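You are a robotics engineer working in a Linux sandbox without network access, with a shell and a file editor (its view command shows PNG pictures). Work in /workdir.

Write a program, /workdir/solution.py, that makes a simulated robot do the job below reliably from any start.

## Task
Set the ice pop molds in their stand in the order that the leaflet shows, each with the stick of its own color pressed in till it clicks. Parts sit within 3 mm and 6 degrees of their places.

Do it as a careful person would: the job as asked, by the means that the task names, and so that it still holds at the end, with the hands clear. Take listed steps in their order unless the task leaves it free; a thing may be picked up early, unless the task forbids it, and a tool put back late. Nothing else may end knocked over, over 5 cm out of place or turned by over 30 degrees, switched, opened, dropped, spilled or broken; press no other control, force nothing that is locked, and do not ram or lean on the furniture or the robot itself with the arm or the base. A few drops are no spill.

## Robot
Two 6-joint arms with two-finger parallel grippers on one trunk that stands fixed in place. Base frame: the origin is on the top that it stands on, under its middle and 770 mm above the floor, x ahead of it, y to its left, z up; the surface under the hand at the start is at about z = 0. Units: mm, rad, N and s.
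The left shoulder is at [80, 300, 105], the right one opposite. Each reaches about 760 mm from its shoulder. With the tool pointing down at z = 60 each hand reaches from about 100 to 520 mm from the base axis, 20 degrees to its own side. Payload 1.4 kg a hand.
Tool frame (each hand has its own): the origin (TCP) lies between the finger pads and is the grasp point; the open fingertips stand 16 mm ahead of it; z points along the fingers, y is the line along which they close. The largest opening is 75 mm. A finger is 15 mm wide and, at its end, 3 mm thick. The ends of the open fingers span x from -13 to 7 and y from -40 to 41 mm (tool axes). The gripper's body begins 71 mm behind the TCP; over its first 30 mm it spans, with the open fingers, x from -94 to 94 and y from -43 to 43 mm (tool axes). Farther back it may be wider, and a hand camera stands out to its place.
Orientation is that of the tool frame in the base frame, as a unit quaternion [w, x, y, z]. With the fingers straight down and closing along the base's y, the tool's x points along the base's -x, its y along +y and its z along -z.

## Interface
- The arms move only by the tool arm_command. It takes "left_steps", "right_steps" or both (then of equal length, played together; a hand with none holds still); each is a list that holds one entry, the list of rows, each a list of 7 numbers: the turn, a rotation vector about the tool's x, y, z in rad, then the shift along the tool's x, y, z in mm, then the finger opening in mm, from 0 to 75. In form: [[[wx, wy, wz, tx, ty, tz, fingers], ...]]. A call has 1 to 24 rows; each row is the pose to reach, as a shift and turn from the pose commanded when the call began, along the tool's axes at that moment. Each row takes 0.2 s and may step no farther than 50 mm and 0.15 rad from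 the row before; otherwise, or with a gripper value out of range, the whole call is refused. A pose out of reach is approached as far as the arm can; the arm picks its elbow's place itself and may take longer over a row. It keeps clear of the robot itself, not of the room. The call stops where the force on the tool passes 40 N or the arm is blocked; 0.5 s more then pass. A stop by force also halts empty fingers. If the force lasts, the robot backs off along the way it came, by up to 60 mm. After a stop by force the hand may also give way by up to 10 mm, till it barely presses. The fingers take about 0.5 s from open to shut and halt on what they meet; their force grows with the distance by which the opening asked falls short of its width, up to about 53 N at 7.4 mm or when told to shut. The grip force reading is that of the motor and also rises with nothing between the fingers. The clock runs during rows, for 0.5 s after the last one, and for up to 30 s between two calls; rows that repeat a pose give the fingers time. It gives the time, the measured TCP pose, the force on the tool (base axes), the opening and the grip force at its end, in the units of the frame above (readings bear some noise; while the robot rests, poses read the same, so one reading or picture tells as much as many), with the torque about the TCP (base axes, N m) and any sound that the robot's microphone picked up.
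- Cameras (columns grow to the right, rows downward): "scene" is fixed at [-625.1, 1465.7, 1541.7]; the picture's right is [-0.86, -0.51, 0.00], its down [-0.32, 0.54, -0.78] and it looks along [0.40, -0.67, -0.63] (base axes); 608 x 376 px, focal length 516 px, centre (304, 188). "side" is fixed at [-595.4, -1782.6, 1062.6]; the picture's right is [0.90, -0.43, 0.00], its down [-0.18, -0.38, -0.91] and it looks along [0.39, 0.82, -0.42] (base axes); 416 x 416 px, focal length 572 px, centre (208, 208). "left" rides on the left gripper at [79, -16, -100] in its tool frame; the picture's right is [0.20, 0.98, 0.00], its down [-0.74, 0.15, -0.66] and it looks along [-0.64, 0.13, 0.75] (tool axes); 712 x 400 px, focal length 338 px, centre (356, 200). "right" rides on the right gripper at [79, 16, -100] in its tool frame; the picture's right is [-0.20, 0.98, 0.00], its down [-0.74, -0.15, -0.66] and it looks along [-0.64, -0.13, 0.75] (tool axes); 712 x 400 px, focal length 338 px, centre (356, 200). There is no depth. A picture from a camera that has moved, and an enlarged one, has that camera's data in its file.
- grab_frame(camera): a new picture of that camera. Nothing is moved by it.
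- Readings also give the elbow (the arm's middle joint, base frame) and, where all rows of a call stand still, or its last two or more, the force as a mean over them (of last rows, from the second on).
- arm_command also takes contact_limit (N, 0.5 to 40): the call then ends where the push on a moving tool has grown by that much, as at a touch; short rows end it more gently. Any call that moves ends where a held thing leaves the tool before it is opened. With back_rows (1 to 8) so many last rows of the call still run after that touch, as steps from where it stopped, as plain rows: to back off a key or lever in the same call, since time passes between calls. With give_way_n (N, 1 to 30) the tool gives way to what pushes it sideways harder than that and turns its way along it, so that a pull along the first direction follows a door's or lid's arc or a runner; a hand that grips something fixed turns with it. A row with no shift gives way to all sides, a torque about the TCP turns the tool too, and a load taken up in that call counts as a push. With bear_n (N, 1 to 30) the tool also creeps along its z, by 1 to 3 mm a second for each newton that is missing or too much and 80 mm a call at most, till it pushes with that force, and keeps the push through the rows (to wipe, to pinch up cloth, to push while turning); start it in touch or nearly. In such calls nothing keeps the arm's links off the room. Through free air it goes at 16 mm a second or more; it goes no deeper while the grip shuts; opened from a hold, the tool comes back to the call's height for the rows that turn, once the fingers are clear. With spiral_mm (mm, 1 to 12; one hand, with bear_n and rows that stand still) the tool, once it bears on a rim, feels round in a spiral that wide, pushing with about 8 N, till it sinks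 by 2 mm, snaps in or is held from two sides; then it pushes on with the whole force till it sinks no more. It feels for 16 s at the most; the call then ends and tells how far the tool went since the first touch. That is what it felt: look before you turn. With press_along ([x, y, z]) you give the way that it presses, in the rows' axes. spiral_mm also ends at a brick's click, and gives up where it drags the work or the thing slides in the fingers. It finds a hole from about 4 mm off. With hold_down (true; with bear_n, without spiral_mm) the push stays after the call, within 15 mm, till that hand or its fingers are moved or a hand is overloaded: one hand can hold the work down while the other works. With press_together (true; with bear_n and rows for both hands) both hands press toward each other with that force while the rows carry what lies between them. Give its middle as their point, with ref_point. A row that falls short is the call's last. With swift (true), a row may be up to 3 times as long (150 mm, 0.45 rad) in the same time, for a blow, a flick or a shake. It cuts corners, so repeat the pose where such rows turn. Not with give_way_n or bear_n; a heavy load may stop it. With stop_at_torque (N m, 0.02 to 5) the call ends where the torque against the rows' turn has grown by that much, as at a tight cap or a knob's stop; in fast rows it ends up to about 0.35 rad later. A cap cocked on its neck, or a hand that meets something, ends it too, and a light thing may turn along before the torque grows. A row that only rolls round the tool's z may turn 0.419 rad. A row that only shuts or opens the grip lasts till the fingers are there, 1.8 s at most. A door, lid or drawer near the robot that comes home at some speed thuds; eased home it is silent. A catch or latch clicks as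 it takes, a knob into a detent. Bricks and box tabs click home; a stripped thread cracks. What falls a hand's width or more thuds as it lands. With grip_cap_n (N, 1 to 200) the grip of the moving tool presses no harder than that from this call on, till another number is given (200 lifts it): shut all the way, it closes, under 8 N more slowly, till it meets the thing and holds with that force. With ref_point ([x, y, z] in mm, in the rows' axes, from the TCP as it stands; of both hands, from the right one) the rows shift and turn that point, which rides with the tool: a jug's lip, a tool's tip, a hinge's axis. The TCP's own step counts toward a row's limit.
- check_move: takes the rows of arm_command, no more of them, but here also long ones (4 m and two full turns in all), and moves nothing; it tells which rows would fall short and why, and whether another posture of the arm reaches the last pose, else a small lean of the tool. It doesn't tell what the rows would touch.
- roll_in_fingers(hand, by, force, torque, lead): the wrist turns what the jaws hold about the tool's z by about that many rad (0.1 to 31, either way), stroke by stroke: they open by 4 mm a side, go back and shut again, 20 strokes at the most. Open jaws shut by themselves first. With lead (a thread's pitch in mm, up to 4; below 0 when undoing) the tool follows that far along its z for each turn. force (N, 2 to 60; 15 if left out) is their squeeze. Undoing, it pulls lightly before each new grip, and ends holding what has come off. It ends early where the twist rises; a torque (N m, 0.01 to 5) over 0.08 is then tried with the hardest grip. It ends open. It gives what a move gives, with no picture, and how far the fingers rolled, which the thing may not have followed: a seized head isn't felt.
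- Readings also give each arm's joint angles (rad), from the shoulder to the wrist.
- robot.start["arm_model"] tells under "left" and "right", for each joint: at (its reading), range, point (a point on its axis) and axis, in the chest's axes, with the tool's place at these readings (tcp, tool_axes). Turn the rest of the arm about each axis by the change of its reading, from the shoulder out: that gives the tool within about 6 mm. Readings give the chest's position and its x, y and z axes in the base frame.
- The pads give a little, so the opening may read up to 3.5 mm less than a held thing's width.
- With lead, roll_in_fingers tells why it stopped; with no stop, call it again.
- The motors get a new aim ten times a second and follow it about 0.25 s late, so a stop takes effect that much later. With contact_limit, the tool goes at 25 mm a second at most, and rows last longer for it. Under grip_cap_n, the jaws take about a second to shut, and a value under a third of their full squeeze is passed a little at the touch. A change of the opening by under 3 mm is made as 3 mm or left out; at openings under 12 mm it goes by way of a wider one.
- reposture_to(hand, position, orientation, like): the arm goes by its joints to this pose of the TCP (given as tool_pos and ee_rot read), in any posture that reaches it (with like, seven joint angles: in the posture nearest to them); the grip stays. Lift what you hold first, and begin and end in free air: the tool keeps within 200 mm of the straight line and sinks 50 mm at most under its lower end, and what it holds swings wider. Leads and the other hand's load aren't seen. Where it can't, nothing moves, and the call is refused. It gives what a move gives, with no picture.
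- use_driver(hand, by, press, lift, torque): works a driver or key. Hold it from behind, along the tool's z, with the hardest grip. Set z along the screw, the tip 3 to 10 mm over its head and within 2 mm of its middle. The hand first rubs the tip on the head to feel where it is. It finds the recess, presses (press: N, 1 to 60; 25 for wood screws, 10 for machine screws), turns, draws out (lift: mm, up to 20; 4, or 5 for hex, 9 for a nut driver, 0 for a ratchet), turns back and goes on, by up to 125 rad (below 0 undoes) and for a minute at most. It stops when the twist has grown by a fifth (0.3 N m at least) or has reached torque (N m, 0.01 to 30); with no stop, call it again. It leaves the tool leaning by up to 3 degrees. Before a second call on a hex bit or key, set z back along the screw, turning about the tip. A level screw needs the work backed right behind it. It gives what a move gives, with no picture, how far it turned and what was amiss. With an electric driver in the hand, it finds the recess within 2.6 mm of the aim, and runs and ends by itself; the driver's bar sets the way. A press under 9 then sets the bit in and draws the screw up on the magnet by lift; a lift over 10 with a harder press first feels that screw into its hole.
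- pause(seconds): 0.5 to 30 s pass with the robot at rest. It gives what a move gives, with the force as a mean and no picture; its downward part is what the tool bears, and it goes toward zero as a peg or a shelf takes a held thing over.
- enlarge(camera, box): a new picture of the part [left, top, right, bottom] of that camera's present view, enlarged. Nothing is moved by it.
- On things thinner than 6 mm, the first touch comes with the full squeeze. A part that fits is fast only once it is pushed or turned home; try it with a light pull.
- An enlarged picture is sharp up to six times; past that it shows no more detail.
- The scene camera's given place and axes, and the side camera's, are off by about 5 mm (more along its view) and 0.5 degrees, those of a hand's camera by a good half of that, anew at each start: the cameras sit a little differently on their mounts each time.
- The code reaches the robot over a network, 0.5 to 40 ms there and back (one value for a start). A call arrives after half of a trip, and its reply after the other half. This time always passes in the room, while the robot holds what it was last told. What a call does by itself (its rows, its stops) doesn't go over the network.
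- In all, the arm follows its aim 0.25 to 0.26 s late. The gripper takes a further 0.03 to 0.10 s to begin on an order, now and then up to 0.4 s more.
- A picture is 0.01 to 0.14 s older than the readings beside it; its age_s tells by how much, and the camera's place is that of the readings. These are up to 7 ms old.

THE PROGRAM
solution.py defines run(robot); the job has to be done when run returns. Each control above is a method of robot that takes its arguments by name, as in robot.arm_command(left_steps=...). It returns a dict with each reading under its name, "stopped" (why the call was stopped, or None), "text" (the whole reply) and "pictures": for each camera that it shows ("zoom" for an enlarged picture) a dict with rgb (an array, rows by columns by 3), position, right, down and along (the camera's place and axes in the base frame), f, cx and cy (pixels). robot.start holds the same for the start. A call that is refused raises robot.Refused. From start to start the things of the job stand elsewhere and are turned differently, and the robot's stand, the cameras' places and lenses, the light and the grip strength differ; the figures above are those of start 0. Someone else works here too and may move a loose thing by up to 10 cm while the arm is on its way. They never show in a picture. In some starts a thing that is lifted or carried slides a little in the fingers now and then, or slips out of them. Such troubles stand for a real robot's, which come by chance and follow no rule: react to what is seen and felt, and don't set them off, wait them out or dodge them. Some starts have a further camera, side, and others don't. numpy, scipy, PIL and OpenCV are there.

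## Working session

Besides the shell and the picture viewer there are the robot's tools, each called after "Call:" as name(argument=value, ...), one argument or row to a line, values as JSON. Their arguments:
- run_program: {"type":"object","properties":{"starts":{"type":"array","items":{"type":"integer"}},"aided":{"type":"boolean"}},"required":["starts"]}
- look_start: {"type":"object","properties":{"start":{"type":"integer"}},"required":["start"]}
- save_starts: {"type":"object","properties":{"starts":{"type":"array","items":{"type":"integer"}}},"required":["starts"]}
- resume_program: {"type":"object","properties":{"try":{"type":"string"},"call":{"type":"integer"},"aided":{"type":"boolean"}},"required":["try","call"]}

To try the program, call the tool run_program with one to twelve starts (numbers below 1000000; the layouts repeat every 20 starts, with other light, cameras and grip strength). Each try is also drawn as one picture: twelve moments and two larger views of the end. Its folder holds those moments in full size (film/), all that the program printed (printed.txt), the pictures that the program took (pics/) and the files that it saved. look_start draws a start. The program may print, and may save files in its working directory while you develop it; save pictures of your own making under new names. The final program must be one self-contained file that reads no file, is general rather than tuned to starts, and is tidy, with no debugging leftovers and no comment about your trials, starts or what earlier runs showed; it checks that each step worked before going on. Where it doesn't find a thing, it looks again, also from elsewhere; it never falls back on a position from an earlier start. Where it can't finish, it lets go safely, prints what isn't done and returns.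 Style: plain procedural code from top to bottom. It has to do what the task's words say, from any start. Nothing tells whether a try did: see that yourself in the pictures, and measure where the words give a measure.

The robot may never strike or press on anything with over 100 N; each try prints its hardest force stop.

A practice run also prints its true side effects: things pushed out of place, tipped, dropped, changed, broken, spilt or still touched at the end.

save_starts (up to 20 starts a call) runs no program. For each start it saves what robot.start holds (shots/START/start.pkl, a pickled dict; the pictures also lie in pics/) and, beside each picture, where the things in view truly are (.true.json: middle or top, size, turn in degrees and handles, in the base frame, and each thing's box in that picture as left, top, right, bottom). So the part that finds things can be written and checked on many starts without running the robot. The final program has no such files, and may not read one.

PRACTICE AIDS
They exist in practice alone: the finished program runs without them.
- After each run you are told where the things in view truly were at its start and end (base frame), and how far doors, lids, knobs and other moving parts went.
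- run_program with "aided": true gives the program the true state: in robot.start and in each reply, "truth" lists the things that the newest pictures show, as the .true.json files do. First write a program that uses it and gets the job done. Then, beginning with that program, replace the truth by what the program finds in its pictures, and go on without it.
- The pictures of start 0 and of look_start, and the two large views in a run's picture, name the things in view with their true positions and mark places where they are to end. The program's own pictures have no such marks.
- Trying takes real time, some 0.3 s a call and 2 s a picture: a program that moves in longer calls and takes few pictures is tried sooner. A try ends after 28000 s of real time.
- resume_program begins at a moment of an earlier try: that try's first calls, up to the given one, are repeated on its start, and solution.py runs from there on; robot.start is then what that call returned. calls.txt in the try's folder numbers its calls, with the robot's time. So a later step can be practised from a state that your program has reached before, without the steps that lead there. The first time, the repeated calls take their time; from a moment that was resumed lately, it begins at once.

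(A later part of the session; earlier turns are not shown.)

```bash
cd /workdir && cat src/3_see.py src/4_map.py
```

```text
# ---------------------------------------------------------------- outlines in pictures

def balanced(rgb):
    """The picture with its colour cast taken out, judged by its greyish parts."""
    image = rgb.astype(np.float32)
    pixels = image[::4, ::4].reshape(-1, 3)
    pixels = pixels[(pixels.max(1) > 30) & (pixels.max(1) < 245)]
    gains = np.ones(3, np.float32)
    for limit in (0.25, 0.15, 0.1):
        scaled = pixels * gains
        grey = pixels[np.ptp(scaled, axis=1) < limit * scaled.max(1)]
        if len(grey) > 200:
            gains = np.median(grey.mean(1, keepdims=True) / grey, axis=0)
    return np.minimum(image * gains, 255)


def new_view(picture, camera, mount, opening):
    """A picture prepared for measuring: colour maps, and a mask of the hand's own fingers."""
    image = balanced(picture["rgb"])
    smooth = cv2.GaussianBlur(image, (0, 0), 0.6)
    hue, saturation, value = cv2.split(cv2.cvtColor(smooth / 255, cv2.COLOR_RGB2HSV))
    lit = np.clip(saturation * value / 0.04 - 1, 0, 1)
    maps = {}
    for colour, (middle, width, least) in COLOURS.items():
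        in_band = np.clip((width + 2 - np.abs((hue - middle + 180) % 360 - 180)) / 4, 0, 1)
        maps[colour] = in_band * np.clip((saturation - least) / 0.12 + 0.5, 0, 1) * lit
    view = SimpleNamespace(
        image=image, maps=maps, hue=hue, saturation=saturation, value=value,
        grey=np.log(smooth.min(2) + 20), camera=camera, focal=picture["f"],
        centre=np.array([picture["cx"], picture["cy"]]) - 0.5,
        hidden=np.zeros(hue.shape, np.uint8))
    view.coloured = cv2.dilate((sum(maps.values()) > 0.5).astype(np.uint8), np.ones((5, 5)))
    paint(view.hidden, [hull_of(view, mount, piece) for piece in finger_solids(opening)], 2)
    view.hidden[330:] = 1
    return view


def depths(camera, points):
    return (points - camera[:3, 3]) @ camera[:3, 2]


def project(view, camera, points):
    local = (points - camera[:3, 3]) @ camera[:3, :3]
    return local[..., :2] / np.maximum(local[..., 2:], 5) * view.focal + view.centre


def ray(view, pixel):
    return view.camera[:3, :3] @ np.r_[(np.array(pixel) - view.centre) / view.focal, 1]


def hull_of(view, camera, points):
    return cv2.convexHull(project(view, camera, points).astype(np.float32))[:, 0]


def paint(mask, hulls, rim=0):
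    for hull in hulls:
        corners = np.round(np.clip(hull, -3000, 3000) * 8).astype(np.int32)
        cv2.fillConvexPoly(mask, corners, 1, shift=3)
        if rim:
            cv2.polylines(mask, [corners], True, 1, 2 * rim + 1, shift=3)
    return mask


def sample(image, pixels):
    pixels = pixels.astype(np.float32)
    return cv2.remap(image, pixels[..., 0], pixels[..., 1], cv2.INTER_LINEAR,
                     borderMode=cv2.BORDER_REPLICATE)


def in_sight(mask, pixels):
    """Which pixels lie in the picture and off the mask."""
    limits = np.array(mask.shape[::-1]) - 5
    inside = ((pixels > 4) & (pixels < limits)).all(1)
    columns, rows = np.round(pixels[inside]).astype(int).T
    inside[inside] = mask[rows, columns] == 0
    return inside


def beyond_hull(hull, pixels):
    """How far pixels lie outside a convex outline (below zero inside)."""
    sides = np.roll(hull, -1, axis=0) - hull
    normals = sides[:, ::-1] * [1, -1] / (np.linalg.norm(sides, axis=1)[:, None] + 1e-9)
    return (pixels @ normals.T - (hull * normals).sum(1)).max(1)


def outline(view, camera, corners, step=4.0):
    """Points along a convex solid's outline, with their pixels and outward normals."""
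    flat = project(view, camera, corners)
    first = cv2.convexHull(flat.astype(np.float32), returnPoints=False).ravel()
    second = np.roll(first, -1)
    sides = flat[second] - flat[first]
    lengths = np.linalg.norm(sides, axis=1) + 1e-9
    ends = np.cumsum(lengths)
    along = np.arange(step / 2, min(ends[-1], 5000), step)
    side = np.searchsorted(ends, along)
    share = 1 - (ends[side] - along) / lengths[side]
    near, far = (np.maximum(depths(camera, corners[end[side]]), 5) for end in (first, second))
    weight = (share * near / (share * near + (1 - share) * far))[:, None]
    points = corners[first[side]] * (1 - weight) + corners[second[side]] * weight
    normals = sides[side][:, ::-1] * [1, -1] / lengths[side, None]
    return points, flat[first[side]] + sides[side] * share[:, None], normals


def silhouette(view, camera, solids, others=()):
    """The outline of several solids together, less what runs inside the other hulls."""
    hulls = [hull_of(view, camera, piece) for piece in solids]
    pieces = []
    for k, piece in enumerate(solids):
        points, pixels, normals = outline(view, camera, piece)
        keep = np.ones(len(points), bool)
        for hull in hulls[:k] + hulls[k + 1:] + list(others):
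            keep &= beyond_hull(hull, pixels) > 1.5
        pieces.append((points[keep], pixels[keep], normals[keep]))
    return [np.concatenate(column) for column in zip(*pieces)]


def profiles(image, pixels, normals, span):
    steps = np.arange(-span, span + 0.5)
    return sample(image, pixels[:, None] + steps[:, None] * normals[:, None])


def peak(values, index):
    """Where each row peaks near its index, to a fraction of a step."""
    rows = np.arange(len(values))
    before, at, after = (values[rows, index + k] for k in (-1, 0, 1))
    bend = np.minimum(before - 2 * at + after, -1e-6)
    return index + np.clip(0.5 * (before - after) / bend, -0.7, 0.7)


def colour_edges(view, colour, pixels, normals, span):
    """How far along each normal the colour ends, and whether it clearly does."""
    member = profiles(view.maps[colour], pixels, normals, span + 4)
    three = (member[:, :-2] + member[:, 1:-1] + member[:, 2:]) / 3
    drop = three[:, 1:-5] - three[:, 5:-1]
    best = np.argmax(drop * (1 - 0.3 * np.linspace(-1, 1, 2 * span + 1) ** 2), axis=1)
    shades = profiles(view.image, pixels, normals, span + 3)
    contrast = np.linalg.norm(shades[:, 2:] - shades[:, :-2], axis=2)
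    rows = np.arange(len(pixels))
    sharpest = best + 1 + np.argmax(contrast[rows[:, None], best[:, None] + [1, 2, 3]], axis=1)
    return peak(contrast, sharpest) - span - 2, drop[rows, best] > 0.35


def shade_edges(grey, pixels, normals, span):
    """How far along each normal the picture turns darker, and whether it clearly does."""
    shades = profiles(grey, pixels, normals, span + 2)
    drop = shades[:, :-2] - shades[:, 2:]
    score = np.minimum(drop, 0.3 + 0.2 * drop)[:, 1:-1]
    best = 1 + np.argmax(score * (1 - 0.5 * np.linspace(-1, 1, 2 * span + 1) ** 2), axis=1)
    return peak(drop, best) - span - 1, drop[np.arange(len(pixels)), best] > 0.08


def edge_slopes(view, camera, points, normals, origin):
    """How far outline points move along their normals as their body is nudged about origin."""
    local = (points - camera[:3, 3]) @ camera[:3, :3]
    slopes = np.c_[normals, -(normals * local[:, :2]).sum(1) / local[:, 2]]
    slopes = slopes * (view.focal / local[:, 2:]) @ camera[:3, :3].T
    return np.c_[slopes, np.cross(points - origin, slopes)]


def edge_weights(offsets, clear, span):
    """Robust weights; a wide search is trusted less."""
    return clear / (1 + (offsets / max(0.8, span / 3)) ** 2) / max(1.5, span / 3) ** 2


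def agreement(view, camera, points, offsets, clear):
    """The share of outline points that have their edge within a millimetre, and their count."""
    slack = np.maximum(1.6, view.focal / depths(camera, points))
    return float(np.sum(clear & (np.abs(offsets) < slack))) / max(len(points), 1), len(points)


def fit_body(view, camera, start, spread, edges_at, spans):
    """Fit one body's pose to its edges; spread is the covariance of the start's error."""
    change, share, count = np.zeros(6), 0.0, 0
    for span in spans:
        frame = nudged(start, change)
        points, normals, offsets, clear = edges_at(frame, span)
        share, count = agreement(view, camera, points, offsets, clear)
        if count < 8:
            break
        slopes = edge_slopes(view, camera, points, normals, frame[:3, 3])
        weighted = slopes.T * edge_weights(offsets, clear, span)
        change = np.linalg.solve(np.eye(6) + spread @ weighted @ slopes,
                                 spread @ weighted @ (offsets + slopes @ change))
    return nudged(start, change), share, count


NO_EDGES = np.zeros((0, 3)), np.zeros((0, 2)), np.zeros(0), np.zeros(0, bool)


def calibrate_mount(arm, picture, opening):
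    """Find where the camera truly sits from the outline of the open fingers."""
    view = new_view(picture, arm.mount, arm.mount, opening)
    dark = np.log(cv2.GaussianBlur(view.image.max(2), (0, 0), 0.6) + 60)

    def edges_at(frame, span):
        solids = [carried(frame, piece) for piece in finger_solids(opening)]
        points, pixels, normals = (column for column in silhouette(view, arm.mount, solids))
        keep = pixels[:, 1] < 265
        offsets, clear = shade_edges(-dark, pixels[keep], normals[keep], span)
        return points[keep], normals[keep], offsets, clear

    spread = np.diag(np.r_[[3.0] * 3, [0.15 * DEG] * 3] ** 2)
    spans = (24, 20, 16, 12, 9, 6, 4, 3, 3)
    fingers, share, _ = fit_body(view, arm.mount, np.eye(4), spread, edges_at, spans)
    if share > 0.6:
        arm.mount = inverse(fingers) @ arm.mount
    return share > 0.6


def stand_outline(view, camera, frame):
    """Edge points of the plate and its holes; the normals point off the plate's face."""
    rims = [outline(view, camera, carried(frame, STAND_BOX[:20]), 5.0)]
    if depths(camera, carried(frame, STAND_BOX[:20])).min() < 10:
        corners = carried(frame, STAND_BOX[:20])
        sides = np.roll(corners, -1, axis=0) - corners
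        long = np.flatnonzero(np.linalg.norm(sides, axis=1) > 50)
        points = np.vstack([corners[k] + np.linspace(0, 1, 60)[:, None] * sides[k] for k in long])
        ahead = np.repeat(sides[long], 60, axis=0) * 0.001
        keep = depths(camera, points) > 30
        pixels = project(view, camera, points[keep])
        along = project(view, camera, (points + ahead)[keep]) - pixels
        normals = along[:, ::-1] * [-1, 1] / np.linalg.norm(along, axis=1)[:, None]
        rims = [(points[keep], pixels, normals)]
    for hole in HOLES:
        lips = [carried(frame, hole + ring(*sizes))
                for sizes in ((24.2, 43.6, 7.8, -0.9), (26, 45.4, 8.7, 0))]
        if depths(camera, lips[0]).min() > 30:
            for lip, other in (lips, lips[::-1]):
                points, pixels, normals = outline(view, camera, lip)
                keep = beyond_hull(hull_of(view, camera, other), pixels) < 0
                rims.append((points[keep], pixels[keep], -normals[keep]))
    return [np.concatenate(column) for column in zip(*rims)]


def stand_edges(view, camera, frame, span, hidden):
    points, pixels, normals = stand_outline(view, camera, frame)
    keep = in_sight(hidden | view.coloured, pixels) & (depths(camera, points) < 420)
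    if not keep.any():
        return NO_EDGES
    return points[keep], normals[keep], *shade_edges(view.grey, pixels[keep], normals[keep], span)


def behind_stand(job, camera, points):
    """Which points the stand hides, or blurs with their mirror image in its plate."""
    if "stand" not in job.things:
        return np.zeros(len(points), bool)
    to_stand = inverse(job.things["stand"].pose)
    starts = carried(to_stand, points)
    ways = carried(to_stand, camera[:3, 3]) - starts + 1e-9
    low, high = (STAND_BOX.min(0) - starts) / ways, (STAND_BOX.max(0) + 2 * UP - starts) / ways
    enter, leave = np.minimum(low, high).max(1), np.maximum(low, high).min(1)
    return (enter < leave) & (leave > 0) & (enter < 1)


def shown_solids(name, frame, in_hand=False):
    """A part's solids, without the blade of a stick that stands in something."""
    solids = SHAPES[name[1]]
    if name[1] == "stick" and not in_hand and lean_of(frame) < 30:
        solids = solids[:2]
    return [carried(frame, piece) for piece in solids]


def part_edges(job, view, camera, name, frame, span, hidden, others=(), in_hand=False):
    solids = shown_solids(name, frame, in_hand)
    if depths(camera, np.vstack(solids)).min() < 20:
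        return NO_EDGES
    points, pixels, normals = silhouette(view, camera, solids, others)
    keep = in_sight(hidden, pixels) & ~behind_stand(job, camera, points)
    if name[1] == "stick":
        keep &= depths(frame, points) < -2.5  # The handle's top glares.
    if not keep.any():
        return NO_EDGES
    points, pixels, normals = points[keep], pixels[keep], normals[keep]
    offsets, clear = colour_edges(view, name[0], pixels, normals, span)
    clear &= in_sight(hidden, pixels + normals * offsets[:, None])
    return points, normals, offsets, clear


def part_hulls(view, camera, name, frame, in_hand=False):
    return [hull_of(view, camera, piece) for piece in shown_solids(name, frame, in_hand)
            if depths(camera, piece).min() > 10]


# ---------------------------------------------------------------- the map of things

NAMES = ["stand"] + [(colour, kind) for kind in SHAPES for colour in COLOURS]
STATES = 48 + 6 * len(NAMES)
WIDE = (26, 22, 17, 12, 8, 5, 3, 3)


def new_job(robot):
    arms = {hand: new_arm(robot.start, hand, 24 * k) for k, hand in enumerate(HANDS)}
    covariance = np.diag(np.r_[ARM_SPREAD, ARM_SPREAD, np.zeros(STATES - 48)] ** 2)
    return SimpleNamespace(robot=robot, reply=robot.start, arms=arms, things={},
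                           covariance=covariance, readings=[], done=set(), last_seen={}, snaps=0)


def spread_of(across, up, lean, spin):
    return np.diag(np.array([across, across, up, lean * DEG, lean * DEG, spin * DEG]) ** 2)


def index_of(name):
    return 48 + 6 * NAMES.index(name) + np.arange(6)


def remember(job, name, frame, spread):
    """Put a thing on the map, forgetting what was known of it."""
    index = index_of(name)
    job.covariance[index] = job.covariance[:, index] = 0
    job.covariance[np.ix_(index, index)] = spread
    job.things[name] = SimpleNamespace(pose=frame)


def remember_on(job, name, frame, base, spread):
    """Put a thing on the map that rests on another and shares its errors."""
    remember(job, name, frame, spread)
    link = np.eye(STATES)
    link[np.ix_(index_of(name), index_of(base))] = np.eye(6)
    lever = frame[:3, 3] - job.things[base].pose[:3, 3]
    link[np.ix_(index_of(name)[:3], index_of(base)[3:])] = np.cross(np.eye(3), lever).T
    job.covariance = link @ job.covariance @ link.T


def doubt(job, name, spread):
    job.covariance[np.ix_(index_of(name), index_of(name))] += spread


def measure_things(job, view, camera, frames, span):
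    """The edges of all mapped things in the view, nearer ones hiding those behind."""
    distance = {name: np.linalg.norm(frame[:3, 3] - camera[:3, 3])
                for name, frame in frames.items() if name != "stand"}
    hulls = {name: part_hulls(view, camera, name, frames[name]) for name in distance}
    hidden, edges = view.hidden.copy(), {}
    for name in sorted(distance, key=distance.get):
        twin = hulls.get((name[0], "stick" if name[1] == "mold" else "mold"), ())
        if distance[name] < 400 and hulls[name]:
            edges[name] = part_edges(job, view, camera, name, frames[name], span, hidden, twin)
        paint(hidden, hulls[name], 2)
    if "stand" in frames:
        edges["stand"] = stand_edges(view, camera, frames["stand"], span, view.hidden)
    return {name: found for name, found in edges.items() if len(found[0]) >= 8}


def fit_map(job, arm, view, spans, ignored):
    """Fit the camera and all mapped things to a view together; the map stays as it is."""
    prior = np.zeros((STATES + 6, STATES + 6))
    prior[:STATES, :STATES], prior[STATES:, STATES:] = job.covariance, np.diag(PLAY ** 2)
    to_camera = np.zeros((6, STATES + 6))
    to_camera[:, arm.index], to_camera[:, STATES:] = camera_slopes(arm, view.angles), np.eye(6)
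    change = np.zeros(STATES + 6)
    for span in (*spans, None):
        errors = arm.errors + change[arm.index]
        camera = true_tool(arm, view.angles, errors) @ true_mount(arm, errors)
        camera = nudged(camera, change[STATES:])
        frames = {name: nudged(thing.pose, change[index_of(name)])
                  for name, thing in job.things.items()}
        edges = measure_things(job, view, camera, frames, span or 3)
        if span is None:
            break
        gain, pull = np.zeros_like(prior), np.zeros(STATES + 6)
        for name, (points, normals, offsets, clear) in edges.items():
            if name not in ignored:
                slopes = -edge_slopes(view, camera, points, normals, camera[:3, 3]) @ to_camera
                slopes[:, index_of(name)] = edge_slopes(
                    view, camera, points, normals, frames[name][:3, 3])
                weighted = slopes.T * edge_weights(offsets, clear, span)
                gain += weighted @ slopes
                pull += weighted @ offsets
        posterior = np.linalg.solve(np.eye(STATES + 6) + prior @ gain, prior)
        change = posterior @ (pull + gain @ change)
    seen = {name: agreement(view, camera, points, offsets, clear)
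            for name, (points, _, offsets, clear) in edges.items()}
    return SimpleNamespace(errors=errors, camera=camera, frames=frames, seen=seen, change=change,
                           covariance=(posterior + posterior.T)[:STATES, :STATES] / 2)


def fits(name, share):
    return share > (0.4 if name == "stand" else 0.55)


def track(job, arm, view, spans=(10, 7, 5, 3, 3)):
    """Update the map from a view. Things that don't match their outline don't count."""
    fit = fit_map(job, arm, view, spans, ())
    misfits = [name for name, (share, _) in fit.seen.items() if not fits(name, share)]
    if misfits:
        fit = fit_map(job, arm, view, spans, misfits)
    job.covariance = fit.covariance
    for other in job.arms.values():
        other.errors = other.errors + fit.change[other.index]
    for name, frame in fit.frames.items():
        job.things[name].pose = frame
    view.camera, view.seen = fit.camera, fit.seen


def confirmed(view, name, least=25):
    share, count = view.seen.get(name, (0, 0))
    return count >= least and fits(name, share)


def take_view(job, arm):
    picture = job.robot.grab_frame(camera=arm.hand)["pictures"][arm.hand]
    angles = joint_readings(job, arm, picture_pose(picture) @ inverse(arm.stated_mount))
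    mount = true_mount(arm, arm.errors)
    camera = true_tool(arm, angles, arm.errors) @ mount
    view = new_view(picture, camera, mount, job.reply[arm.hand + "_gripper_width"])
    view.angles, view.seen, view.mount = angles, {}, mount
    if arm.held is not None:
        view.fingers = view.hidden.copy()
        paint(view.hidden, part_hulls(view, mount, arm.held.name, arm.held.pose, True), 4)
    return view


# ---------------------------------------------------------------- finding things

def resting_poses(kind):
    """The ways a part can stand, at the origin."""
    return [pose(turn([0, 0, spin * DEG]), (0, 0, STANDING_Z[kind])) for spin in range(-90, 90, 30)]


def blob_match(view, name, blob, visible, frame):
    """Slide a part's outline over a colour blob; gives the overlap and the pose for it."""
    middle = np.vstack(shown_solids(name, frame)).mean(0)
    hulls = part_hulls(view, view.camera, name, frame)
    if len(hulls) < 2:
        return 0.0, frame
    scale, slack = 3, 10
    corner = np.floor(np.vstack(hulls).min(0) / scale).astype(int)
    size = np.ceil(np.vstack(hulls).max(0) / scale).astype(int) - corner + 1
    if size.max() > 200:
        return 0.0, frame
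    stencil = paint(np.zeros(size[::-1], np.uint8), [hull / scale - corner for hull in hulls])
    window = np.float32([[1, 0, slack - corner[0]], [0, 1, slack - corner[1]]])
    covered, shown = (
        cv2.matchTemplate(cv2.warpAffine(image, window, tuple(size + 2 * slack)),
                          stencil.astype(np.float32), cv2.TM_CCORR) for image in (blob, visible))
    overlap = covered / (shown + blob.sum() - covered + 0.1 * (stencil.sum() - shown))
    row, column = np.unravel_index(np.argmax(overlap), overlap.shape)
    pixel = project(view, view.camera, middle) + scale * (np.array([column, row]) - slack)
    return overlap[row, column], placed_on_ray(view, frame, middle, pixel)


def placed_on_ray(view, frame, middle, pixel):
    """The frame moved level so that its point middle shows at this pixel."""
    way = ray(view, pixel)
    distance = np.clip((middle[2] - view.camera[2, 3]) / min(way[2], -1e-3), 40, 700)
    return shift(*(view.camera[:3, 3] + distance * way - middle)[:2], 0) @ frame


def shrunk(image):
    return cv2.blur(image.astype(np.float32), (3, 3))[::3, ::3]


def find_part(job, view, name, poses, least=0.6):
    """The best place for a part among the unexplained blobs of its colour, or None."""
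    colour = name[0]
    free = (view.maps[colour] > 0.5) & (view.hidden == 0)
    twin = (colour, "stick" if name[1] == "mold" else "mold")
    covered = view.hidden.copy()
    if twin in job.things:
        paint(covered, part_hulls(view, view.camera, twin, job.things[twin].pose), 3)
    free &= covered == 0
    other_colours = sum(view.maps[other] for other in COLOURS if other != colour) > 0.5
    visible = shrunk((covered == 0) * (1 - 0.7 * other_colours))
    joined = cv2.morphologyEx(free.astype(np.uint8), cv2.MORPH_CLOSE, np.ones((7, 7)))
    count, labels, stats, middles = cv2.connectedComponentsWithStats(joined)
    best = least, None
    for label in sorted(range(1, count), key=lambda k: -stats[k, cv2.CC_STAT_AREA])[:3]:
        if stats[label, cv2.CC_STAT_AREA] < 400:
            break
        blob = shrunk(labels == label)
        for frame in poses:
            middle = np.vstack(shown_solids(name, frame)).mean(0)
            overlap, frame = blob_match(
                view, name, blob, visible, placed_on_ray(view, frame, middle, middles[label]))
            if overlap > 0.3:
                overlap, frame = blob_match(view, name, blob, visible, frame)
            if overlap > best[0] and np.linalg.norm(frame[:3, 3] - view.camera[:3, 3]) < 380:
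                best = overlap, frame
    return best[1]


def find_standing_parts(job, arm, view):
    """Add the parts that stand in the view and are not yet on the map."""
    added = []
    for name in NAMES[1:]:
        if name not in job.things:
            frame = find_part(job, view, name, resting_poses(name[1]))
            if frame is not None:
                remember(job, name, frame, spread_of(20, 0.3, 0.1 if name[1] == "mold" else 1, 15))
                added.append(name)
    if added:
        trial = fit_map(job, arm, view, (14, 12, 10, 8, 6, 4, 3), ())
        for name in added:
            share, count = trial.seen.get(name, (0, 0))
            if share < 0.65 or count < 25:
                del job.things[name]
    track(job, arm, view, (14, 12, 10, 8, 6, 4, 3, 3))


def find_stand(views):
    """Search the views, laid flat at the plate's height, for the pattern of its edges."""
    cell, origin = 2.0, np.array([60.0, -400.0])
    grid = np.stack(np.meshgrid(np.arange(270), np.arange(400), indexing="ij"), axis=2)
    floor = np.dstack([origin + cell * grid, np.full(grid.shape[:2], PLATE_Z)])
    slopes = np.zeros((*grid.shape[:2], 2), np.float32)
    for view in views:
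        pixels = project(view, view.camera, floor)
        usable = in_sight(view.hidden | view.coloured, pixels.reshape(-1, 2)).reshape(grid.shape[:2])
        usable &= (depths(view.camera, floor) > 30) & (depths(view.camera, floor) < 400)
        flat = cv2.GaussianBlur(sample(view.grey, pixels), (0, 0), 1.0)
        change = np.dstack(np.gradient(flat))
        usable = cv2.erode(usable.astype(np.uint8), np.ones((3, 3)))
        slopes += change / (np.linalg.norm(change, axis=2) + 0.05)[..., None] * usable[..., None]
    slopes = cv2.GaussianBlur(slopes, (0, 0), 1.0)
    best = -np.inf, None
    for spin in np.arange(-90, 90, 2) * DEG:
        rotation, stencil = turn([0, 0, spin]), np.zeros((165, 165), np.uint8)
        paint(stencil, [(STAND_BOX[:20] @ rotation.T)[:, 1::-1] / cell + 82])
        holes = [((hole + ring(24, 44, 8, 0)) @ rotation.T)[:, 1::-1] / cell + 82 for hole in HOLES]
        stencil = stencil - paint(np.zeros_like(stencil), holes)
        pattern = np.dstack(np.gradient(stencil.astype(np.float32)))
        scores = cv2.matchTemplate(slopes, pattern, cv2.TM_CCORR)
        corner = np.array(np.unravel_index(np.argmax(scores), scores.shape))
        if scores.max() > best[0]:
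            best = scores.max(), pose(rotation, (*(origin + cell * (corner + 82)), PLATE_Z))
    return best[1]
```

```bash
cd /workdir && cat src/5_move.py src/6_survey.py
```

```text
# ---------------------------------------------------------------- moving

def skin(corners, spacing=7.0):
    """Points on the edges and across the faces of a convex solid."""
    pairs = corners[ConvexHull(corners, qhull_options="QJ").simplices]
    points = [np.linspace(a, b, 2 + int(np.linalg.norm(b - a) / spacing))
              for triangle in pairs for a, b in zip(triangle, np.roll(triangle, 1, axis=0))]
    points = np.vstack([corners, *points])
    return points[np.unique(np.round(points / (spacing / 2)), axis=0, return_index=True)[1]]


def block(low, high):
    return np.array(np.meshgrid(*zip(low, high)), float).reshape(3, -1).T


FINGER_SKIN = np.vstack([skin(piece) for piece in finger_solids(0)[:2]])
BODY_SKIN = np.vstack([skin(block((-94, -43, -101), (60, 43, -71)), 20),
                       skin(block((62, -34, -125), (98, 34, -86)), 14)])
PART_SKINS = {kind: np.vstack([skin(piece) for piece in solids]) for kind, solids in SHAPES.items()}


def hand_points(opening):
    finger = FINGER_SKIN + [0, opening / 2, 0]
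    return np.vstack([finger, finger * [1, -1, 1], BODY_SKIN])


def load_points(arm):
    """Points of the hand and of what it holds, in the tool frame."""
    points = hand_points(arm.opening if arm.held is None else arm.held.width)
    if arm.held is None:
        return points
    return np.vstack([points, carried(arm.held.pose, PART_SKINS[arm.held.name[1]])])


def clearance(job, points, ignored=()):
    """The least distance of the points from the mat and from the mapped things."""
    least = points[:, 2].min() - MAT_Z
    points = points[points[:, 2] < 200]
    for name, thing in job.things.items():
        if name in ignored or not len(points):
            continue
        local = carried(inverse(thing.pose), points)
        for piece in [STAND_BOX] if name == "stand" else SHAPES[name[1]]:
            outside = np.maximum(np.maximum(piece.min(0) - local, local - piece.max(0)), 0)
            least = min(least, np.sqrt((outside ** 2).sum(1).min()))
    return least


def tip_of(arm):
    """The leading point of the hand or of what it holds, in the tool frame."""
    if arm.held is None:
        return np.array([0.0, 0.0, 15.0])
    return carried(arm.held.pose, (0, 0, -LENGTH[arm.held.name[1]]))


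def between(start, end, pivot, step=30.0):
    """Poses after start up to end, along which the tool's point pivot runs straight."""
    way, twist = carried(end, pivot) - carried(start, pivot), gap(start, end)[3:]
    length = np.linalg.norm(way) + np.linalg.norm(twist) * np.linalg.norm(pivot)
    count = int(max(length / step, np.linalg.norm(twist) / 0.11)) + 1
    return [shift(*(share * way)) @ turned_about(start, carried(start, pivot), share * twist)
            for share in np.arange(1, count + 1) / count]


def rows_from(arm, start, path):
    """The rows that lead from the pose start through these joint readings."""
    steps = [inverse(start) @ chain(arm, angles)[0] for angles in path]
    return np.array([[*turn_vector(step[:3, :3]), *step[:3, 3], arm.opening]
                     for step in steps]).tolist()


def send(job, arm, rows, **options):
    """Run rows; False if the arm was stopped or fell short."""
    arm.parked = False
    try:
        job.reply = job.robot.arm_command(**{arm.hand + "_steps": [rows]}, **options)
    except job.robot.Refused as refusal:
        raise Trouble(f"a move was refused: {refusal}")
    job.snaps += "snap" in str(job.reply.get("heard"))
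    went = not job.reply["stopped"] and "out of reach" not in job.reply["text"]
    if not went:
        arm.aim = None
    if arm.held is not None and (finger_gap(job, arm) < arm.held.width - 7
                                 or "left the tool" in str(job.reply["stopped"])):
        job.last_seen[arm.held.name] = (tool_now(job, arm) @ arm.held.pose)[:3, 3]
        arm.held = None
        raise Trouble("it slipped out of the fingers")
    return went


def finger_gap(job, arm):
    return job.reply[arm.hand + "_gripper_width"]


def run_path(job, arm, start, path):
    for first in range(0, len(path), 24):
        piece = path[first:first + 24]
        if not send(job, arm, rows_from(arm, start, piece)):
            return False
        arm.aim = piece[-1]
        start = chain(arm, arm.aim)[0]
    return True


def path_through(job, arm, goals, step):
    """Joint readings along straight lines from the present pose through true poses."""
    path, last = [], tool_now(job, arm)
    for goal in goals:
        path += [solve_joints(arm, frame, arm.errors)
                 for frame in between(last, goal, tip_of(arm), step)]
        last = goal
    if any(angles is None for angles in path):
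        raise Trouble("a pose is out of reach")
    return path


def move(job, arm, *goals, step=30.0):
    """Rows count from the pose as it is read, so each move makes up for the last one's lag."""
    return run_path(job, arm, read_pose(job.reply, arm.hand), path_through(job, arm, goals, step))


def relax(job, arm):
    """Take the arm's aim back to where it stands, so that it pushes on nothing."""
    if arm.aim is not None:
        start, here = chain(arm, arm.aim)[0], joint_readings(job, arm)
        way = gap(start, chain(arm, here)[0])
        count = int(max(np.linalg.norm(way[:3]) / 25, np.linalg.norm(way[3:]) / 0.08)) + 1
        run_path(job, arm, start, np.linspace(arm.aim, here, count + 1)[1:])


def settle(job, arm, goal, within=0.8):
    """Make up for the joints' friction till the tip is at its goal."""
    for _ in range(5):
        now = tool_now(job, arm)
        miss = np.linalg.norm(carried(goal, tip_of(arm)) - carried(now, tip_of(arm)))
        if miss < within and np.linalg.norm(gap(now, goal)[3:]) < DEG:
            break
        if not move(job, arm, goal):
            raise Trouble("the hand was stopped")


def set_fingers(job, arm, opening, **options):
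    arm.opening = opening
    send(job, arm, [[0, 0, 0, 0, 0, 0, opening]], **options)


def raised(arm, frame, height):
    """The pose with its tip at this height or above, leaned outward if reach asks for it."""
    frame = shift(0, 0, max(0, height - carried(frame, tip_of(arm))[2])) @ frame
    return lean_to_reach(arm, frame, carried(frame, tip_of(arm)))


def travel(job, arm, goal):
    """Go up, across and down to the goal, high enough to clear all mapped things."""
    start, points = tool_now(job, arm), load_points(arm)
    lowest = min(carried(frame, tip_of(arm))[2] for frame in (start, goal))
    for height in np.arange(lowest, max(lowest, 200) + 1, 10):
        corners = [raised(arm, frame, height) for frame in (start, goal)]
        if corners[0] is None or corners[1] is None:
            break
        path = [corners[0]] + between(*corners, tip_of(arm), 12)
        if all(clearance(job, carried(frame, points)) > 12 for frame in path):
            needed = [corner for corner, end in zip(corners, (start, goal))
                      if np.abs(corner - end).max() > 0.01]
            if not move(job, arm, *needed, goal):
                raise Trouble("the hand was stopped on its way")
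            return
    raise Trouble("there is no free way")
# ---------------------------------------------------------------- the leaflet

def leaflet_blobs(job, view):
    """Colour blobs that are no mapped part: colour, direction (right, up) and angular size."""
    covered = view.hidden.copy()
    for name, thing in job.things.items():
        if name != "stand":
            paint(covered, part_hulls(view, view.camera, name, thing.pose), 2)
    blobs = []
    for colour in COLOURS:
        mask = ((view.maps[colour] > 0.5) & (covered == 0)).astype(np.uint8)
        for contour in cv2.findContours(mask, cv2.RETR_EXTERNAL, cv2.CHAIN_APPROX_NONE)[0]:
            if 30 < cv2.contourArea(contour) < 4000:
                ways = np.c_[(contour[:, 0] - view.centre) / view.focal, np.ones(len(contour))]
                ways = ways @ view.camera[:3, :3].T
                if ways[:, 0].min() > 0.2:
                    flat = np.c_[-ways[:, 1], ways[:, 2]] / ways[:, :1]
                    moments = cv2.moments(cv2.convexHull(1000 * flat.astype(np.float32)))
                    middle = np.array([moments["m10"], moments["m01"]]) / moments["m00"]
                    blobs.append((colour, middle, np.sqrt(moments["m00"])))
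    return blobs


def read_leaflet(job, view):
    """The colours of the leaflet's plan from above, hole by hole, or None."""
    blobs = leaflet_blobs(job, view)
    if len(blobs) < 8:
        return None
    colours, middles, sizes = (np.array(column) for column in zip(*blobs))
    cells = np.array([(column, row) for row in range(2) for column in range(4)], float)
    best = 0.1, None
    for middle, size in zip(middles, sizes):
        steps = middles - middle
        near = steps[np.abs(np.linalg.norm(steps, axis=1) / size - 1.8) < 0.9]
        for right in near[near[:, 0] > np.abs(near[:, 1])]:
            for down in near[-near[:, 1] > np.abs(near[:, 0])]:
                expected = middle + (cells - [1, 0]) @ [right, down]
                chosen = np.linalg.norm(expected[:, None] - middles, axis=2).argmin(1)
                if len(set(colours[chosen])) < 8:
                    continue
                plane = cv2.findHomography(cells, middles[chosen])[0]
                if plane is not None:
                    fitted = cv2.perspectiveTransform(cells[None], plane)[0]
                    miss = np.abs(fitted - middles[chosen]).max() / size
                    miss += 0.2 * np.abs(np.diff(np.log(sizes[chosen]).reshape(2, 4))).max()
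                    if miss < best[0]:
                        best = miss, [str(colour) for colour in colours[chosen]]
    return best[1]


# ---------------------------------------------------------------- looking round

# Tool poses to look from, for the left hand: x, y, z, heading and tilt.
LOOKOUTS = [
    (300, 300, 195, 0, 15), (215, 300, 190, 0, 12), (290, 330, 185, -55, 22),
    (270, 140, 200, -60, 20), (270, 60, 195, -15, 20), (300, 300, 195, 0, 20),
]


def look(job, arm, spans=(12, 9, 6, 4, 3, 3)):
    view = take_view(job, arm)
    track(job, arm, view, spans)
    return view


def add_stand(job, arm, views):
    remember(job, "stand", find_stand(views), spread_of(10, 0.5, 0.1, 3))
    share, count = fit_map(job, arm, views[-1], WIDE, ()).seen.get("stand", (0, 0))
    if share < 0.65 or count < 150:
        del job.things["stand"]


def survey(job, arm):
    """Map what this hand's camera finds on its side and in the middle."""
    views = []
    for x, y, z, heading, tilt in LOOKOUTS:
        goal = pointing((x, arm.side * y, z), arm.side * heading, tilt)
        move(job, arm, raised(arm, goal, 0))
        view = take_view(job, arm)
        views.append(view)
        if "stand" not in job.things and y < 200:
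            add_stand(job, arm, views)
        track(job, arm, view, WIDE)
        find_standing_parts(job, arm, view)
        order = read_leaflet(job, view)
        if order:
            job.readings.append(tuple(order))
```

```bash
cd /workdir && cat src/7_handle.py; cat devhead.py devtail.py mk.sh build.sh
```

```text
# ---------------------------------------------------------------- choosing a grip

# Where on the part's axis it is held, and where that point lies between the pads.
GRIP_POINTS = {"mold": (-5.0, (-1.5, 0, 7)), "stick": (-14.0, (-2, 0, 4))}
WIDTHS = {"mold": (49.0, 29.0), "stick": (22.0, 12.2)}
MOUTH = {"mold": COLLAR, "stick": TRAY}
TILTS = [*np.arange(20, 46, 2.5), 15, 10, 50, 55, 60, 65]
HALF_TURN = np.diag([-1.0, -1.0, 1.0, 1.0])


def grips(kind, across):
    """Ways to hold a part across its wide (0) or thin (1) side: tool poses in its frame."""
    height, pad = GRIP_POINTS[kind]
    for tilt in TILTS:
        for heading in (90 * across, 90 * across + 180):
            rotation = pointing((0, 0, 0), heading, tilt)[:3, :3]
            yield SimpleNamespace(pose=pose(rotation, height * UP - rotation @ pad),
                                  width=WIDTHS[kind][across])


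def seat_of(job, name):
    """Where a part belongs."""
    seat = job.things["stand"].pose @ shift(*HOLES[job.order.index(name[0])]) @ shift(0, 0, COLLAR)
    if name[1] == "stick":
        mold = job.things[name[0], "mold"].pose
        seat = (mold if mold[:3, 0] @ seat[:3, 0] > 0 else mold @ HALF_TURN) @ shift(0, 0, TRAY)
    return seat


def has_room(job, arm, name, tool, opening, room=0.0):
    if tool[2, 2] > -0.35 or reach(arm, tool, room) is None:
        return False
    return clearance(job, carried(tool, hand_points(opening)), [name]) > 2


def robot_agrees(job, arm, *goals):
    """Ask the robot whether its arm can take these poses without meeting its own body."""
    path = [solve_joints(arm, goal, arm.errors) for goal in goals if goal is not None]
    if len(path) < len(goals) or any(angles is None for angles in path):
        return False
    rows = rows_from(arm, read_pose(job.reply, arm.hand), path)
    return "fall short" not in job.robot.check_move(**{arm.hand + "_steps": [rows]})["text"]


def plan_move(job, name):
    """An arm and a grip that suit the part both where it is and at its seat."""
    frame, seat = job.things[name].pose, shift(0, 0, 8) @ seat_of(job, name)
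    arms = sorted(job.arms.values(), key=lambda arm: np.linalg.norm(arm.points[0] - frame[:3, 3]))
    for across in (0, 1):
        for arm in arms:
            for room in (0.2, 0.13, 0.06) if name[1] == "stick" else (0.06,):
                for grip in grips(name[1], across):
                    tool = frame @ grip.pose
                    for flip in (np.eye(4), HALF_TURN):
                        if (has_room(job, arm, name, seat @ flip @ grip.pose, grip.width + 9, room)
                                and has_room(job, arm, name, tool, grip.width + 20)
                                and robot_agrees(job, arm, raised(arm, tool, 170),
                                                 shift(0, 0, -10) @ tool)):
                            return arm, grip, flip
    raise Trouble("no grip suits it")


# ---------------------------------------------------------------- taking and placing parts

SQUEEZE = {"mold": 18, "stick": 200}
STIFFNESS = np.array([80.0, 80, 80, 10, 10, 10])  # N m per rad


def look_at_load(job, arm):
    """See how the part sits in the fingers, and update the map from the same picture."""
    view, held = take_view(job, arm), arm.held
    alone = SimpleNamespace(things={})

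    def edges_at(frame, span):
        return part_edges(alone, view, view.mount, held.name, frame, span, view.fingers, (), True)

    spread = np.diag(np.array([3, 0.7, 3, DEG, 5 * DEG, DEG]) ** 2)
    best = 0.0, None
    for swing in (0, -12, 12, -25, 25):
        start = turned_about(held.pose, np.array([0, 0, 5.0]), (0, swing * DEG, 0))
        frame, share, _ = fit_body(view, view.mount, start, spread, edges_at, WIDE[2:])
        if share > best[0]:
            best = share, frame
        if share > 0.8:
            break
    DBG(job, arm, 'held', view=view, share=best[0], swing=swing, change=gap(arm.held.pose, frame) * [1, 1, 1, 57, 57, 57])
    if best[0] < 0.5:
        raise Trouble("it can't be made out in the fingers")
    held.pose = best[1]
    paint(view.hidden, part_hulls(view, view.mount, held.name, held.pose, True), 4)
    track(job, arm, view)
    return view


def check_part(job, arm, name):
    view = look(job, arm)
    DBG(job, arm, 'check', view=view, seen=view.seen.get(name), err=terr(job, name))
    if not confirmed(view, name):
        job.last_seen[name] = job.things.pop(name).pose[:3, 3]
        raise Trouble("it is not where it was")


def pick(job, arm, name, grip):
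    def goal():
        return job.things[name].pose @ grip.pose

    arm.opening = grip.width + 20
    travel(job, arm, raised(arm, shift(0, 0, 36) @ goal() @ shift(0, 0, -14), 0))
    check_part(job, arm, name)
    if not move(job, arm, shift(0, 0, 25) @ goal(), goal(), step=15):
        raise Trouble("the hand was stopped")
    check_part(job, arm, name)
    settle(job, arm, goal(), 1.2)
    set_fingers(job, arm, 0, grip_cap_n=SQUEEZE[name[1]])
    frame = job.things.pop(name).pose
    job.last_seen[name] = frame[:3, 3]
    if abs(finger_gap(job, arm) - grip.width) > 4.5:
        set_fingers(job, arm, grip.width + 20)
        raise Trouble("the fingers missed it")
    arm.held = SimpleNamespace(name=name, width=grip.width, source=frame,
                               pose=inverse(tool_now(job, arm)) @ frame)


def lift(job, arm, height):
    goal = raised(arm, shift(0, 0, height) @ tool_now(job, arm), 0)
    if not move(job, arm, goal, step=14):
        raise Trouble("the lift was stopped")


def over_seat(job, arm, height):
    """The tool pose that holds the part this far above its seat, leaned about the mouth."""
    seat = seat_of(job, arm.held.name) @ arm.held.flip
    mouth = carried(seat, (0, 0, -MOUTH[arm.held.name[1]]))
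    goal = lean_to_reach(arm, seat @ shift(0, 0, height) @ inverse(arm.held.pose), mouth, 24)
    if goal is None:
        raise Trouble("its seat is out of reach")
    return goal


def height_over_seat(job, arm):
    return (inverse(seat_of(job, arm.held.name)) @ tool_now(job, arm) @ arm.held.pose)[2, 3]


def enter_seat(job, arm, last, enough):
    """Carry the part over its seat and lower it to last above it, or at least to enough."""
    kind = arm.held.name[1]
    depth = LENGTH[kind] - MOUTH[kind]
    for _ in range(3):
        travel(job, arm, over_seat(job, arm, depth + 24))
        look_at_load(job, arm)
        move(job, arm, over_seat(job, arm, depth + 6), step=10)
        settle(job, arm, over_seat(job, arm, depth + 6), 1.2)
        move(job, arm, over_seat(job, arm, depth - 14), step=12)
        DBG(job, arm, 'entered', h=height_over_seat(job, arm) - depth, err=terr(job, arm.held.name, arm))
        if height_over_seat(job, arm) < depth - 4:
            move(job, arm, *[over_seat(job, arm, height)
                             for height in np.linspace(depth - 24, last, 5)], step=12)
        DBG(job, arm, 'lowered', h=height_over_seat(job, arm), err=terr(job, arm.held.name, arm))
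        if height_over_seat(job, arm) > last + 4:
            relax(job, arm)
        if height_over_seat(job, arm) < enough:
            return
        lift(job, arm, depth + 24 - height_over_seat(job, arm))
    raise Trouble("it does not go in")


def let_go(job, arm, extra):
    """Open by extra and draw the hand straight up."""
    held, arm.held = arm.held, None
    job.last_seen[held.name] = (tool_now(job, arm) @ held.pose)[:3, 3]
    set_fingers(job, arm, held.width + extra)
    lift(job, arm, 42)


def press(job, arm, force):
    """Push the stick down its mold: each soft joint is aimed beyond by what it will give."""
    height = max(height_over_seat(job, arm), 0)
    first, last = (solve_joints(arm, over_seat(job, arm, level), arm.errors)
                   for level in (height, max(height - 10, 0)))
    tool, axes, points = chain(arm, last)
    spot = carried(tool @ arm.held.pose, (0, 0, -TRAY))
    give = np.cross(axes, spot - points) @ -UP * force / 1000 / STIFFNESS
    shares = (0, 0.15, 0.3, 0.45, 0.6, 0.73, 0.87, 1, 1)
    run_path(job, arm, read_pose(job.reply, arm.hand),
             [first + share * (last + give - first) for share in shares])
    DBG(job, arm, 'press %d' % force, h0=height, h=height_over_seat(job, arm), F=job.reply[arm.hand + '_force'], heard=job.reply.get('heard'), stop=job.reply['stopped'], truth=tru(job.reply, arm.held.name))
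    relax(job, arm)
    return height - max(height_over_seat(job, arm), 0)


def press_till_click(job, arm):
    snaps, force = job.snaps, 10
    while job.snaps == snaps:
        if force > 42:
            raise Trouble("it does not click")
        if press(job, arm, force) < 4:
            force += 6


def check_seat(job, arm, name):
    """See from close by, and if need be from farther back, that the part is at its seat."""
    base = "stand" if name[1] == "mold" else (name[0], "mold")
    spread = spread_of(0.4, 0.1, 0.2, 0.7) if name[1] == "mold" else spread_of(0.7, 0.5, 0.7, 1.5)
    remember_on(job, name, seat_of(job, name), base, spread)
    for back in (0, 30, 30):
        if back:
            here = tool_now(job, arm)
            away = here[:3, 0] * [1, 1, 0]
            travel(job, arm, raised(arm, shift(*(back * away / np.linalg.norm(away))) @ here, 0))
        view = look(job, arm)
        DBG(job, arm, 'seated', view=view, seen=view.seen.get(name), err=terr(job, name))
        if confirmed(view, name, 15):
            return
    del job.things[name]
    raise Trouble("it is not seen at its seat")


def park(job, arm):
    if not arm.parked:
        travel(job, arm, raised(arm, pointing((290, arm.side * 320, 195), 0, 20), 0))
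        arm.parked = True


def take_turn(job, arm):
    """Clear the middle for this arm."""
    for other in job.arms.values():
        if other is not arm:
            park(job, other)


def seat_part(job, name):
    arm, grip, flip = plan_move(job, name)
    DBG(job, arm, '== %s %s' % name, hand=arm.hand, tilt=180 - lean_of(grip.pose), width=grip.width)
    take_turn(job, arm)
    pick(job, arm, name, grip)
    arm.held.flip = flip
    lift(job, arm, 42)
    if name[1] == "mold":
        enter_seat(job, arm, 8, 15)
        let_go(job, arm, 9)
    else:
        enter_seat(job, arm, 5, 32)
        press_till_click(job, arm)
        let_go(job, arm, 20)
    check_seat(job, arm, name)


def search(job, name):
    side = 1 if job.last_seen.get(name, [0, 1 if name[1] == "mold" else -1])[1] > 0 else -1
    for arm in sorted(job.arms.values(), key=lambda arm: -arm.side * side):
        take_turn(job, arm)
        for x, y, z, heading, tilt in LOOKOUTS:
            travel(job, arm, raised(arm, pointing((x, arm.side * y, z), arm.side * heading, tilt), 0))
            view = look(job, arm)
            find_standing_parts(job, arm, view)
            DBG(job, arm, 'search', view=view, truth=tru(job.robot.log[-1][2], name), found=name in job.things and job.things[name].pose[:3, 3])
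            if name in job.things:
                return
    raise Trouble("it can't be found")


def get_clear(job):
    for arm in job.arms.values():
        if not arm.parked:
            relax(job, arm)
            if arm.held is not None:
                let_go(job, arm, 15)
            set_fingers(job, arm, max(arm.opening, 60))
            move(job, arm, raised(arm, tool_now(job, arm), 180))


def work(job):
    robot = job.robot
    for hand, arm in job.arms.items():
        calibrate_mount(arm, robot.start["pictures"][hand], robot.start[hand + "_gripper_width"])
        move(job, arm, pointing((380, 300 * arm.side, 195), 0, 25))
    for arm in job.arms.values():
        survey(job, arm)
        arm.parked = True
    job.order = list(max(set(job.readings), key=job.readings.count))
    DBG(job, arm, 'survey', missing=[n for n in NAMES if n not in job.things], readings=len(job.readings), kinds=len(set(job.readings)))
    for kind, way in (("mold", -1), ("stick", 1)):
        for row in (job.order[:4], job.order[4:]):
            for colour in row[::way]:
                name = colour, kind
                for attempt in range(4):
                    if kind == "stick" and (colour, "mold") not in job.done:
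                        break
                    try:
                        if name not in job.things:
                            search(job, name)
                        seat_part(job, name)
                        job.done.add(name)
                        break
                    except Trouble as trouble:
                        DBG(job, arm, '!! %s %s %s' % (*name, trouble), stop=str(job.reply['stopped'])[:70], at=job.last_seen.get(name), truth=tru(job.reply, name))
                        get_clear(job)
                        if 'found' in str(trouble): break
    for arm in job.arms.values():
        park(job, arm)
    print('not done:', [n for n in NAMES[1:] if n not in job.done])


# ================================================================ DEV
import pickle as _pickle, traceback as _tb, sys as _sys
np.set_printoptions(precision=1, suppress=True, linewidth=200)
class Rec:
    def __init__(s, robot):
        s._r = robot; s.start = robot.start; s.Refused = robot.Refused; s.log = []
    def __getattr__(s, name):
        f = getattr(s._r, name)
        def call(**kw):
            try:
                r = f(**kw)
            except s.Refused as e:
                s.log.append((name, kw, ('refused', str(e)))); raise
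            c = dict(r)
            if 'pictures' in c:
                c['pictures'] = {k: {a: b for a, b in p.items() if a != 'rgb'} for k, p in c['pictures'].items()}
            s.log.append((name, kw, c))
            return r
        return call
    def save(s):
        _pickle.dump((s.start, s.log), open('log.pkl', 'wb'))
def yaw(T): return (np.degrees(np.arctan2(T[1,0],T[0,0]))+90)%180-90
def fmt(T): return '%s r%s' % (T[:3,3], turn_vector(T[:3,:3])/DEG)
def tru(reply, name):
    t = reply.get('truth') or []
    if isinstance(t, dict): t = t.get('things', [])
    for x in t:
        if x['name'] == '%s ice pop %s' % name: return (x['centre'], x['yaw'], x['tilt'], x['foot_top_z'])
def terr(job, name, arm=None):
    t = tru(job.robot.log[-1][2], name) if not isinstance(job.robot.log[-1][2], tuple) else None
    if t is None or (arm is None and name not in job.things): return None
    T = job.things[name].pose if arm is None else tool_now(job, arm) @ arm.held.pose
    e = carried(T, (0, 0, -LENGTH[name[1]] / 2)) - t[0]
    if np.linalg.norm(e) > 8: return '%s TRUE %s' % (e, t)
    return e
_OUT = []
def DBG(job, arm, tag, view=None, **kw):
    def f(v):
        if isinstance(v, (float, np.floating)): return '%.2f' % v
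        if isinstance(v, tuple) and len(v) == 2 and isinstance(v[0], float): return '%.2f/%d' % v
        return str(v)
    line = '%d t%.0f %s %s' % (len(job.robot.log), job.reply['time'], tag, ' '.join('%s=%s' % (k, f(v)) for k, v in kw.items()))
    _OUT.append(line)
    if _HOOK: _HOOK(job, arm, tag, view, line)
_HOOK = None
def run(robot):
    robot = Rec(robot)
    try:
        work(new_job(robot))
    except Exception:
        _OUT.append(_tb.format_exc()[-700:]); print(_OUT[-1][-200:])
    robot.save(); open('dbg.txt', 'w').write('\n'.join(_OUT) + '\n')
#!/bin/bash
cd /workdir; ./build.sh; cat core.py devhead.py devtail.py > solution.py; python3 -c "import solution"
#!/bin/bash
# concatenates the parts into core.py
cd /workdir
python3 - <<'PY'
import glob
parts=[open(f).read().strip('\n') for f in sorted(glob.glob('src/[0-9]_*.py'))]
open('core.py','w').write('\n\n\n'.join(parts)+'\n')
PY
```

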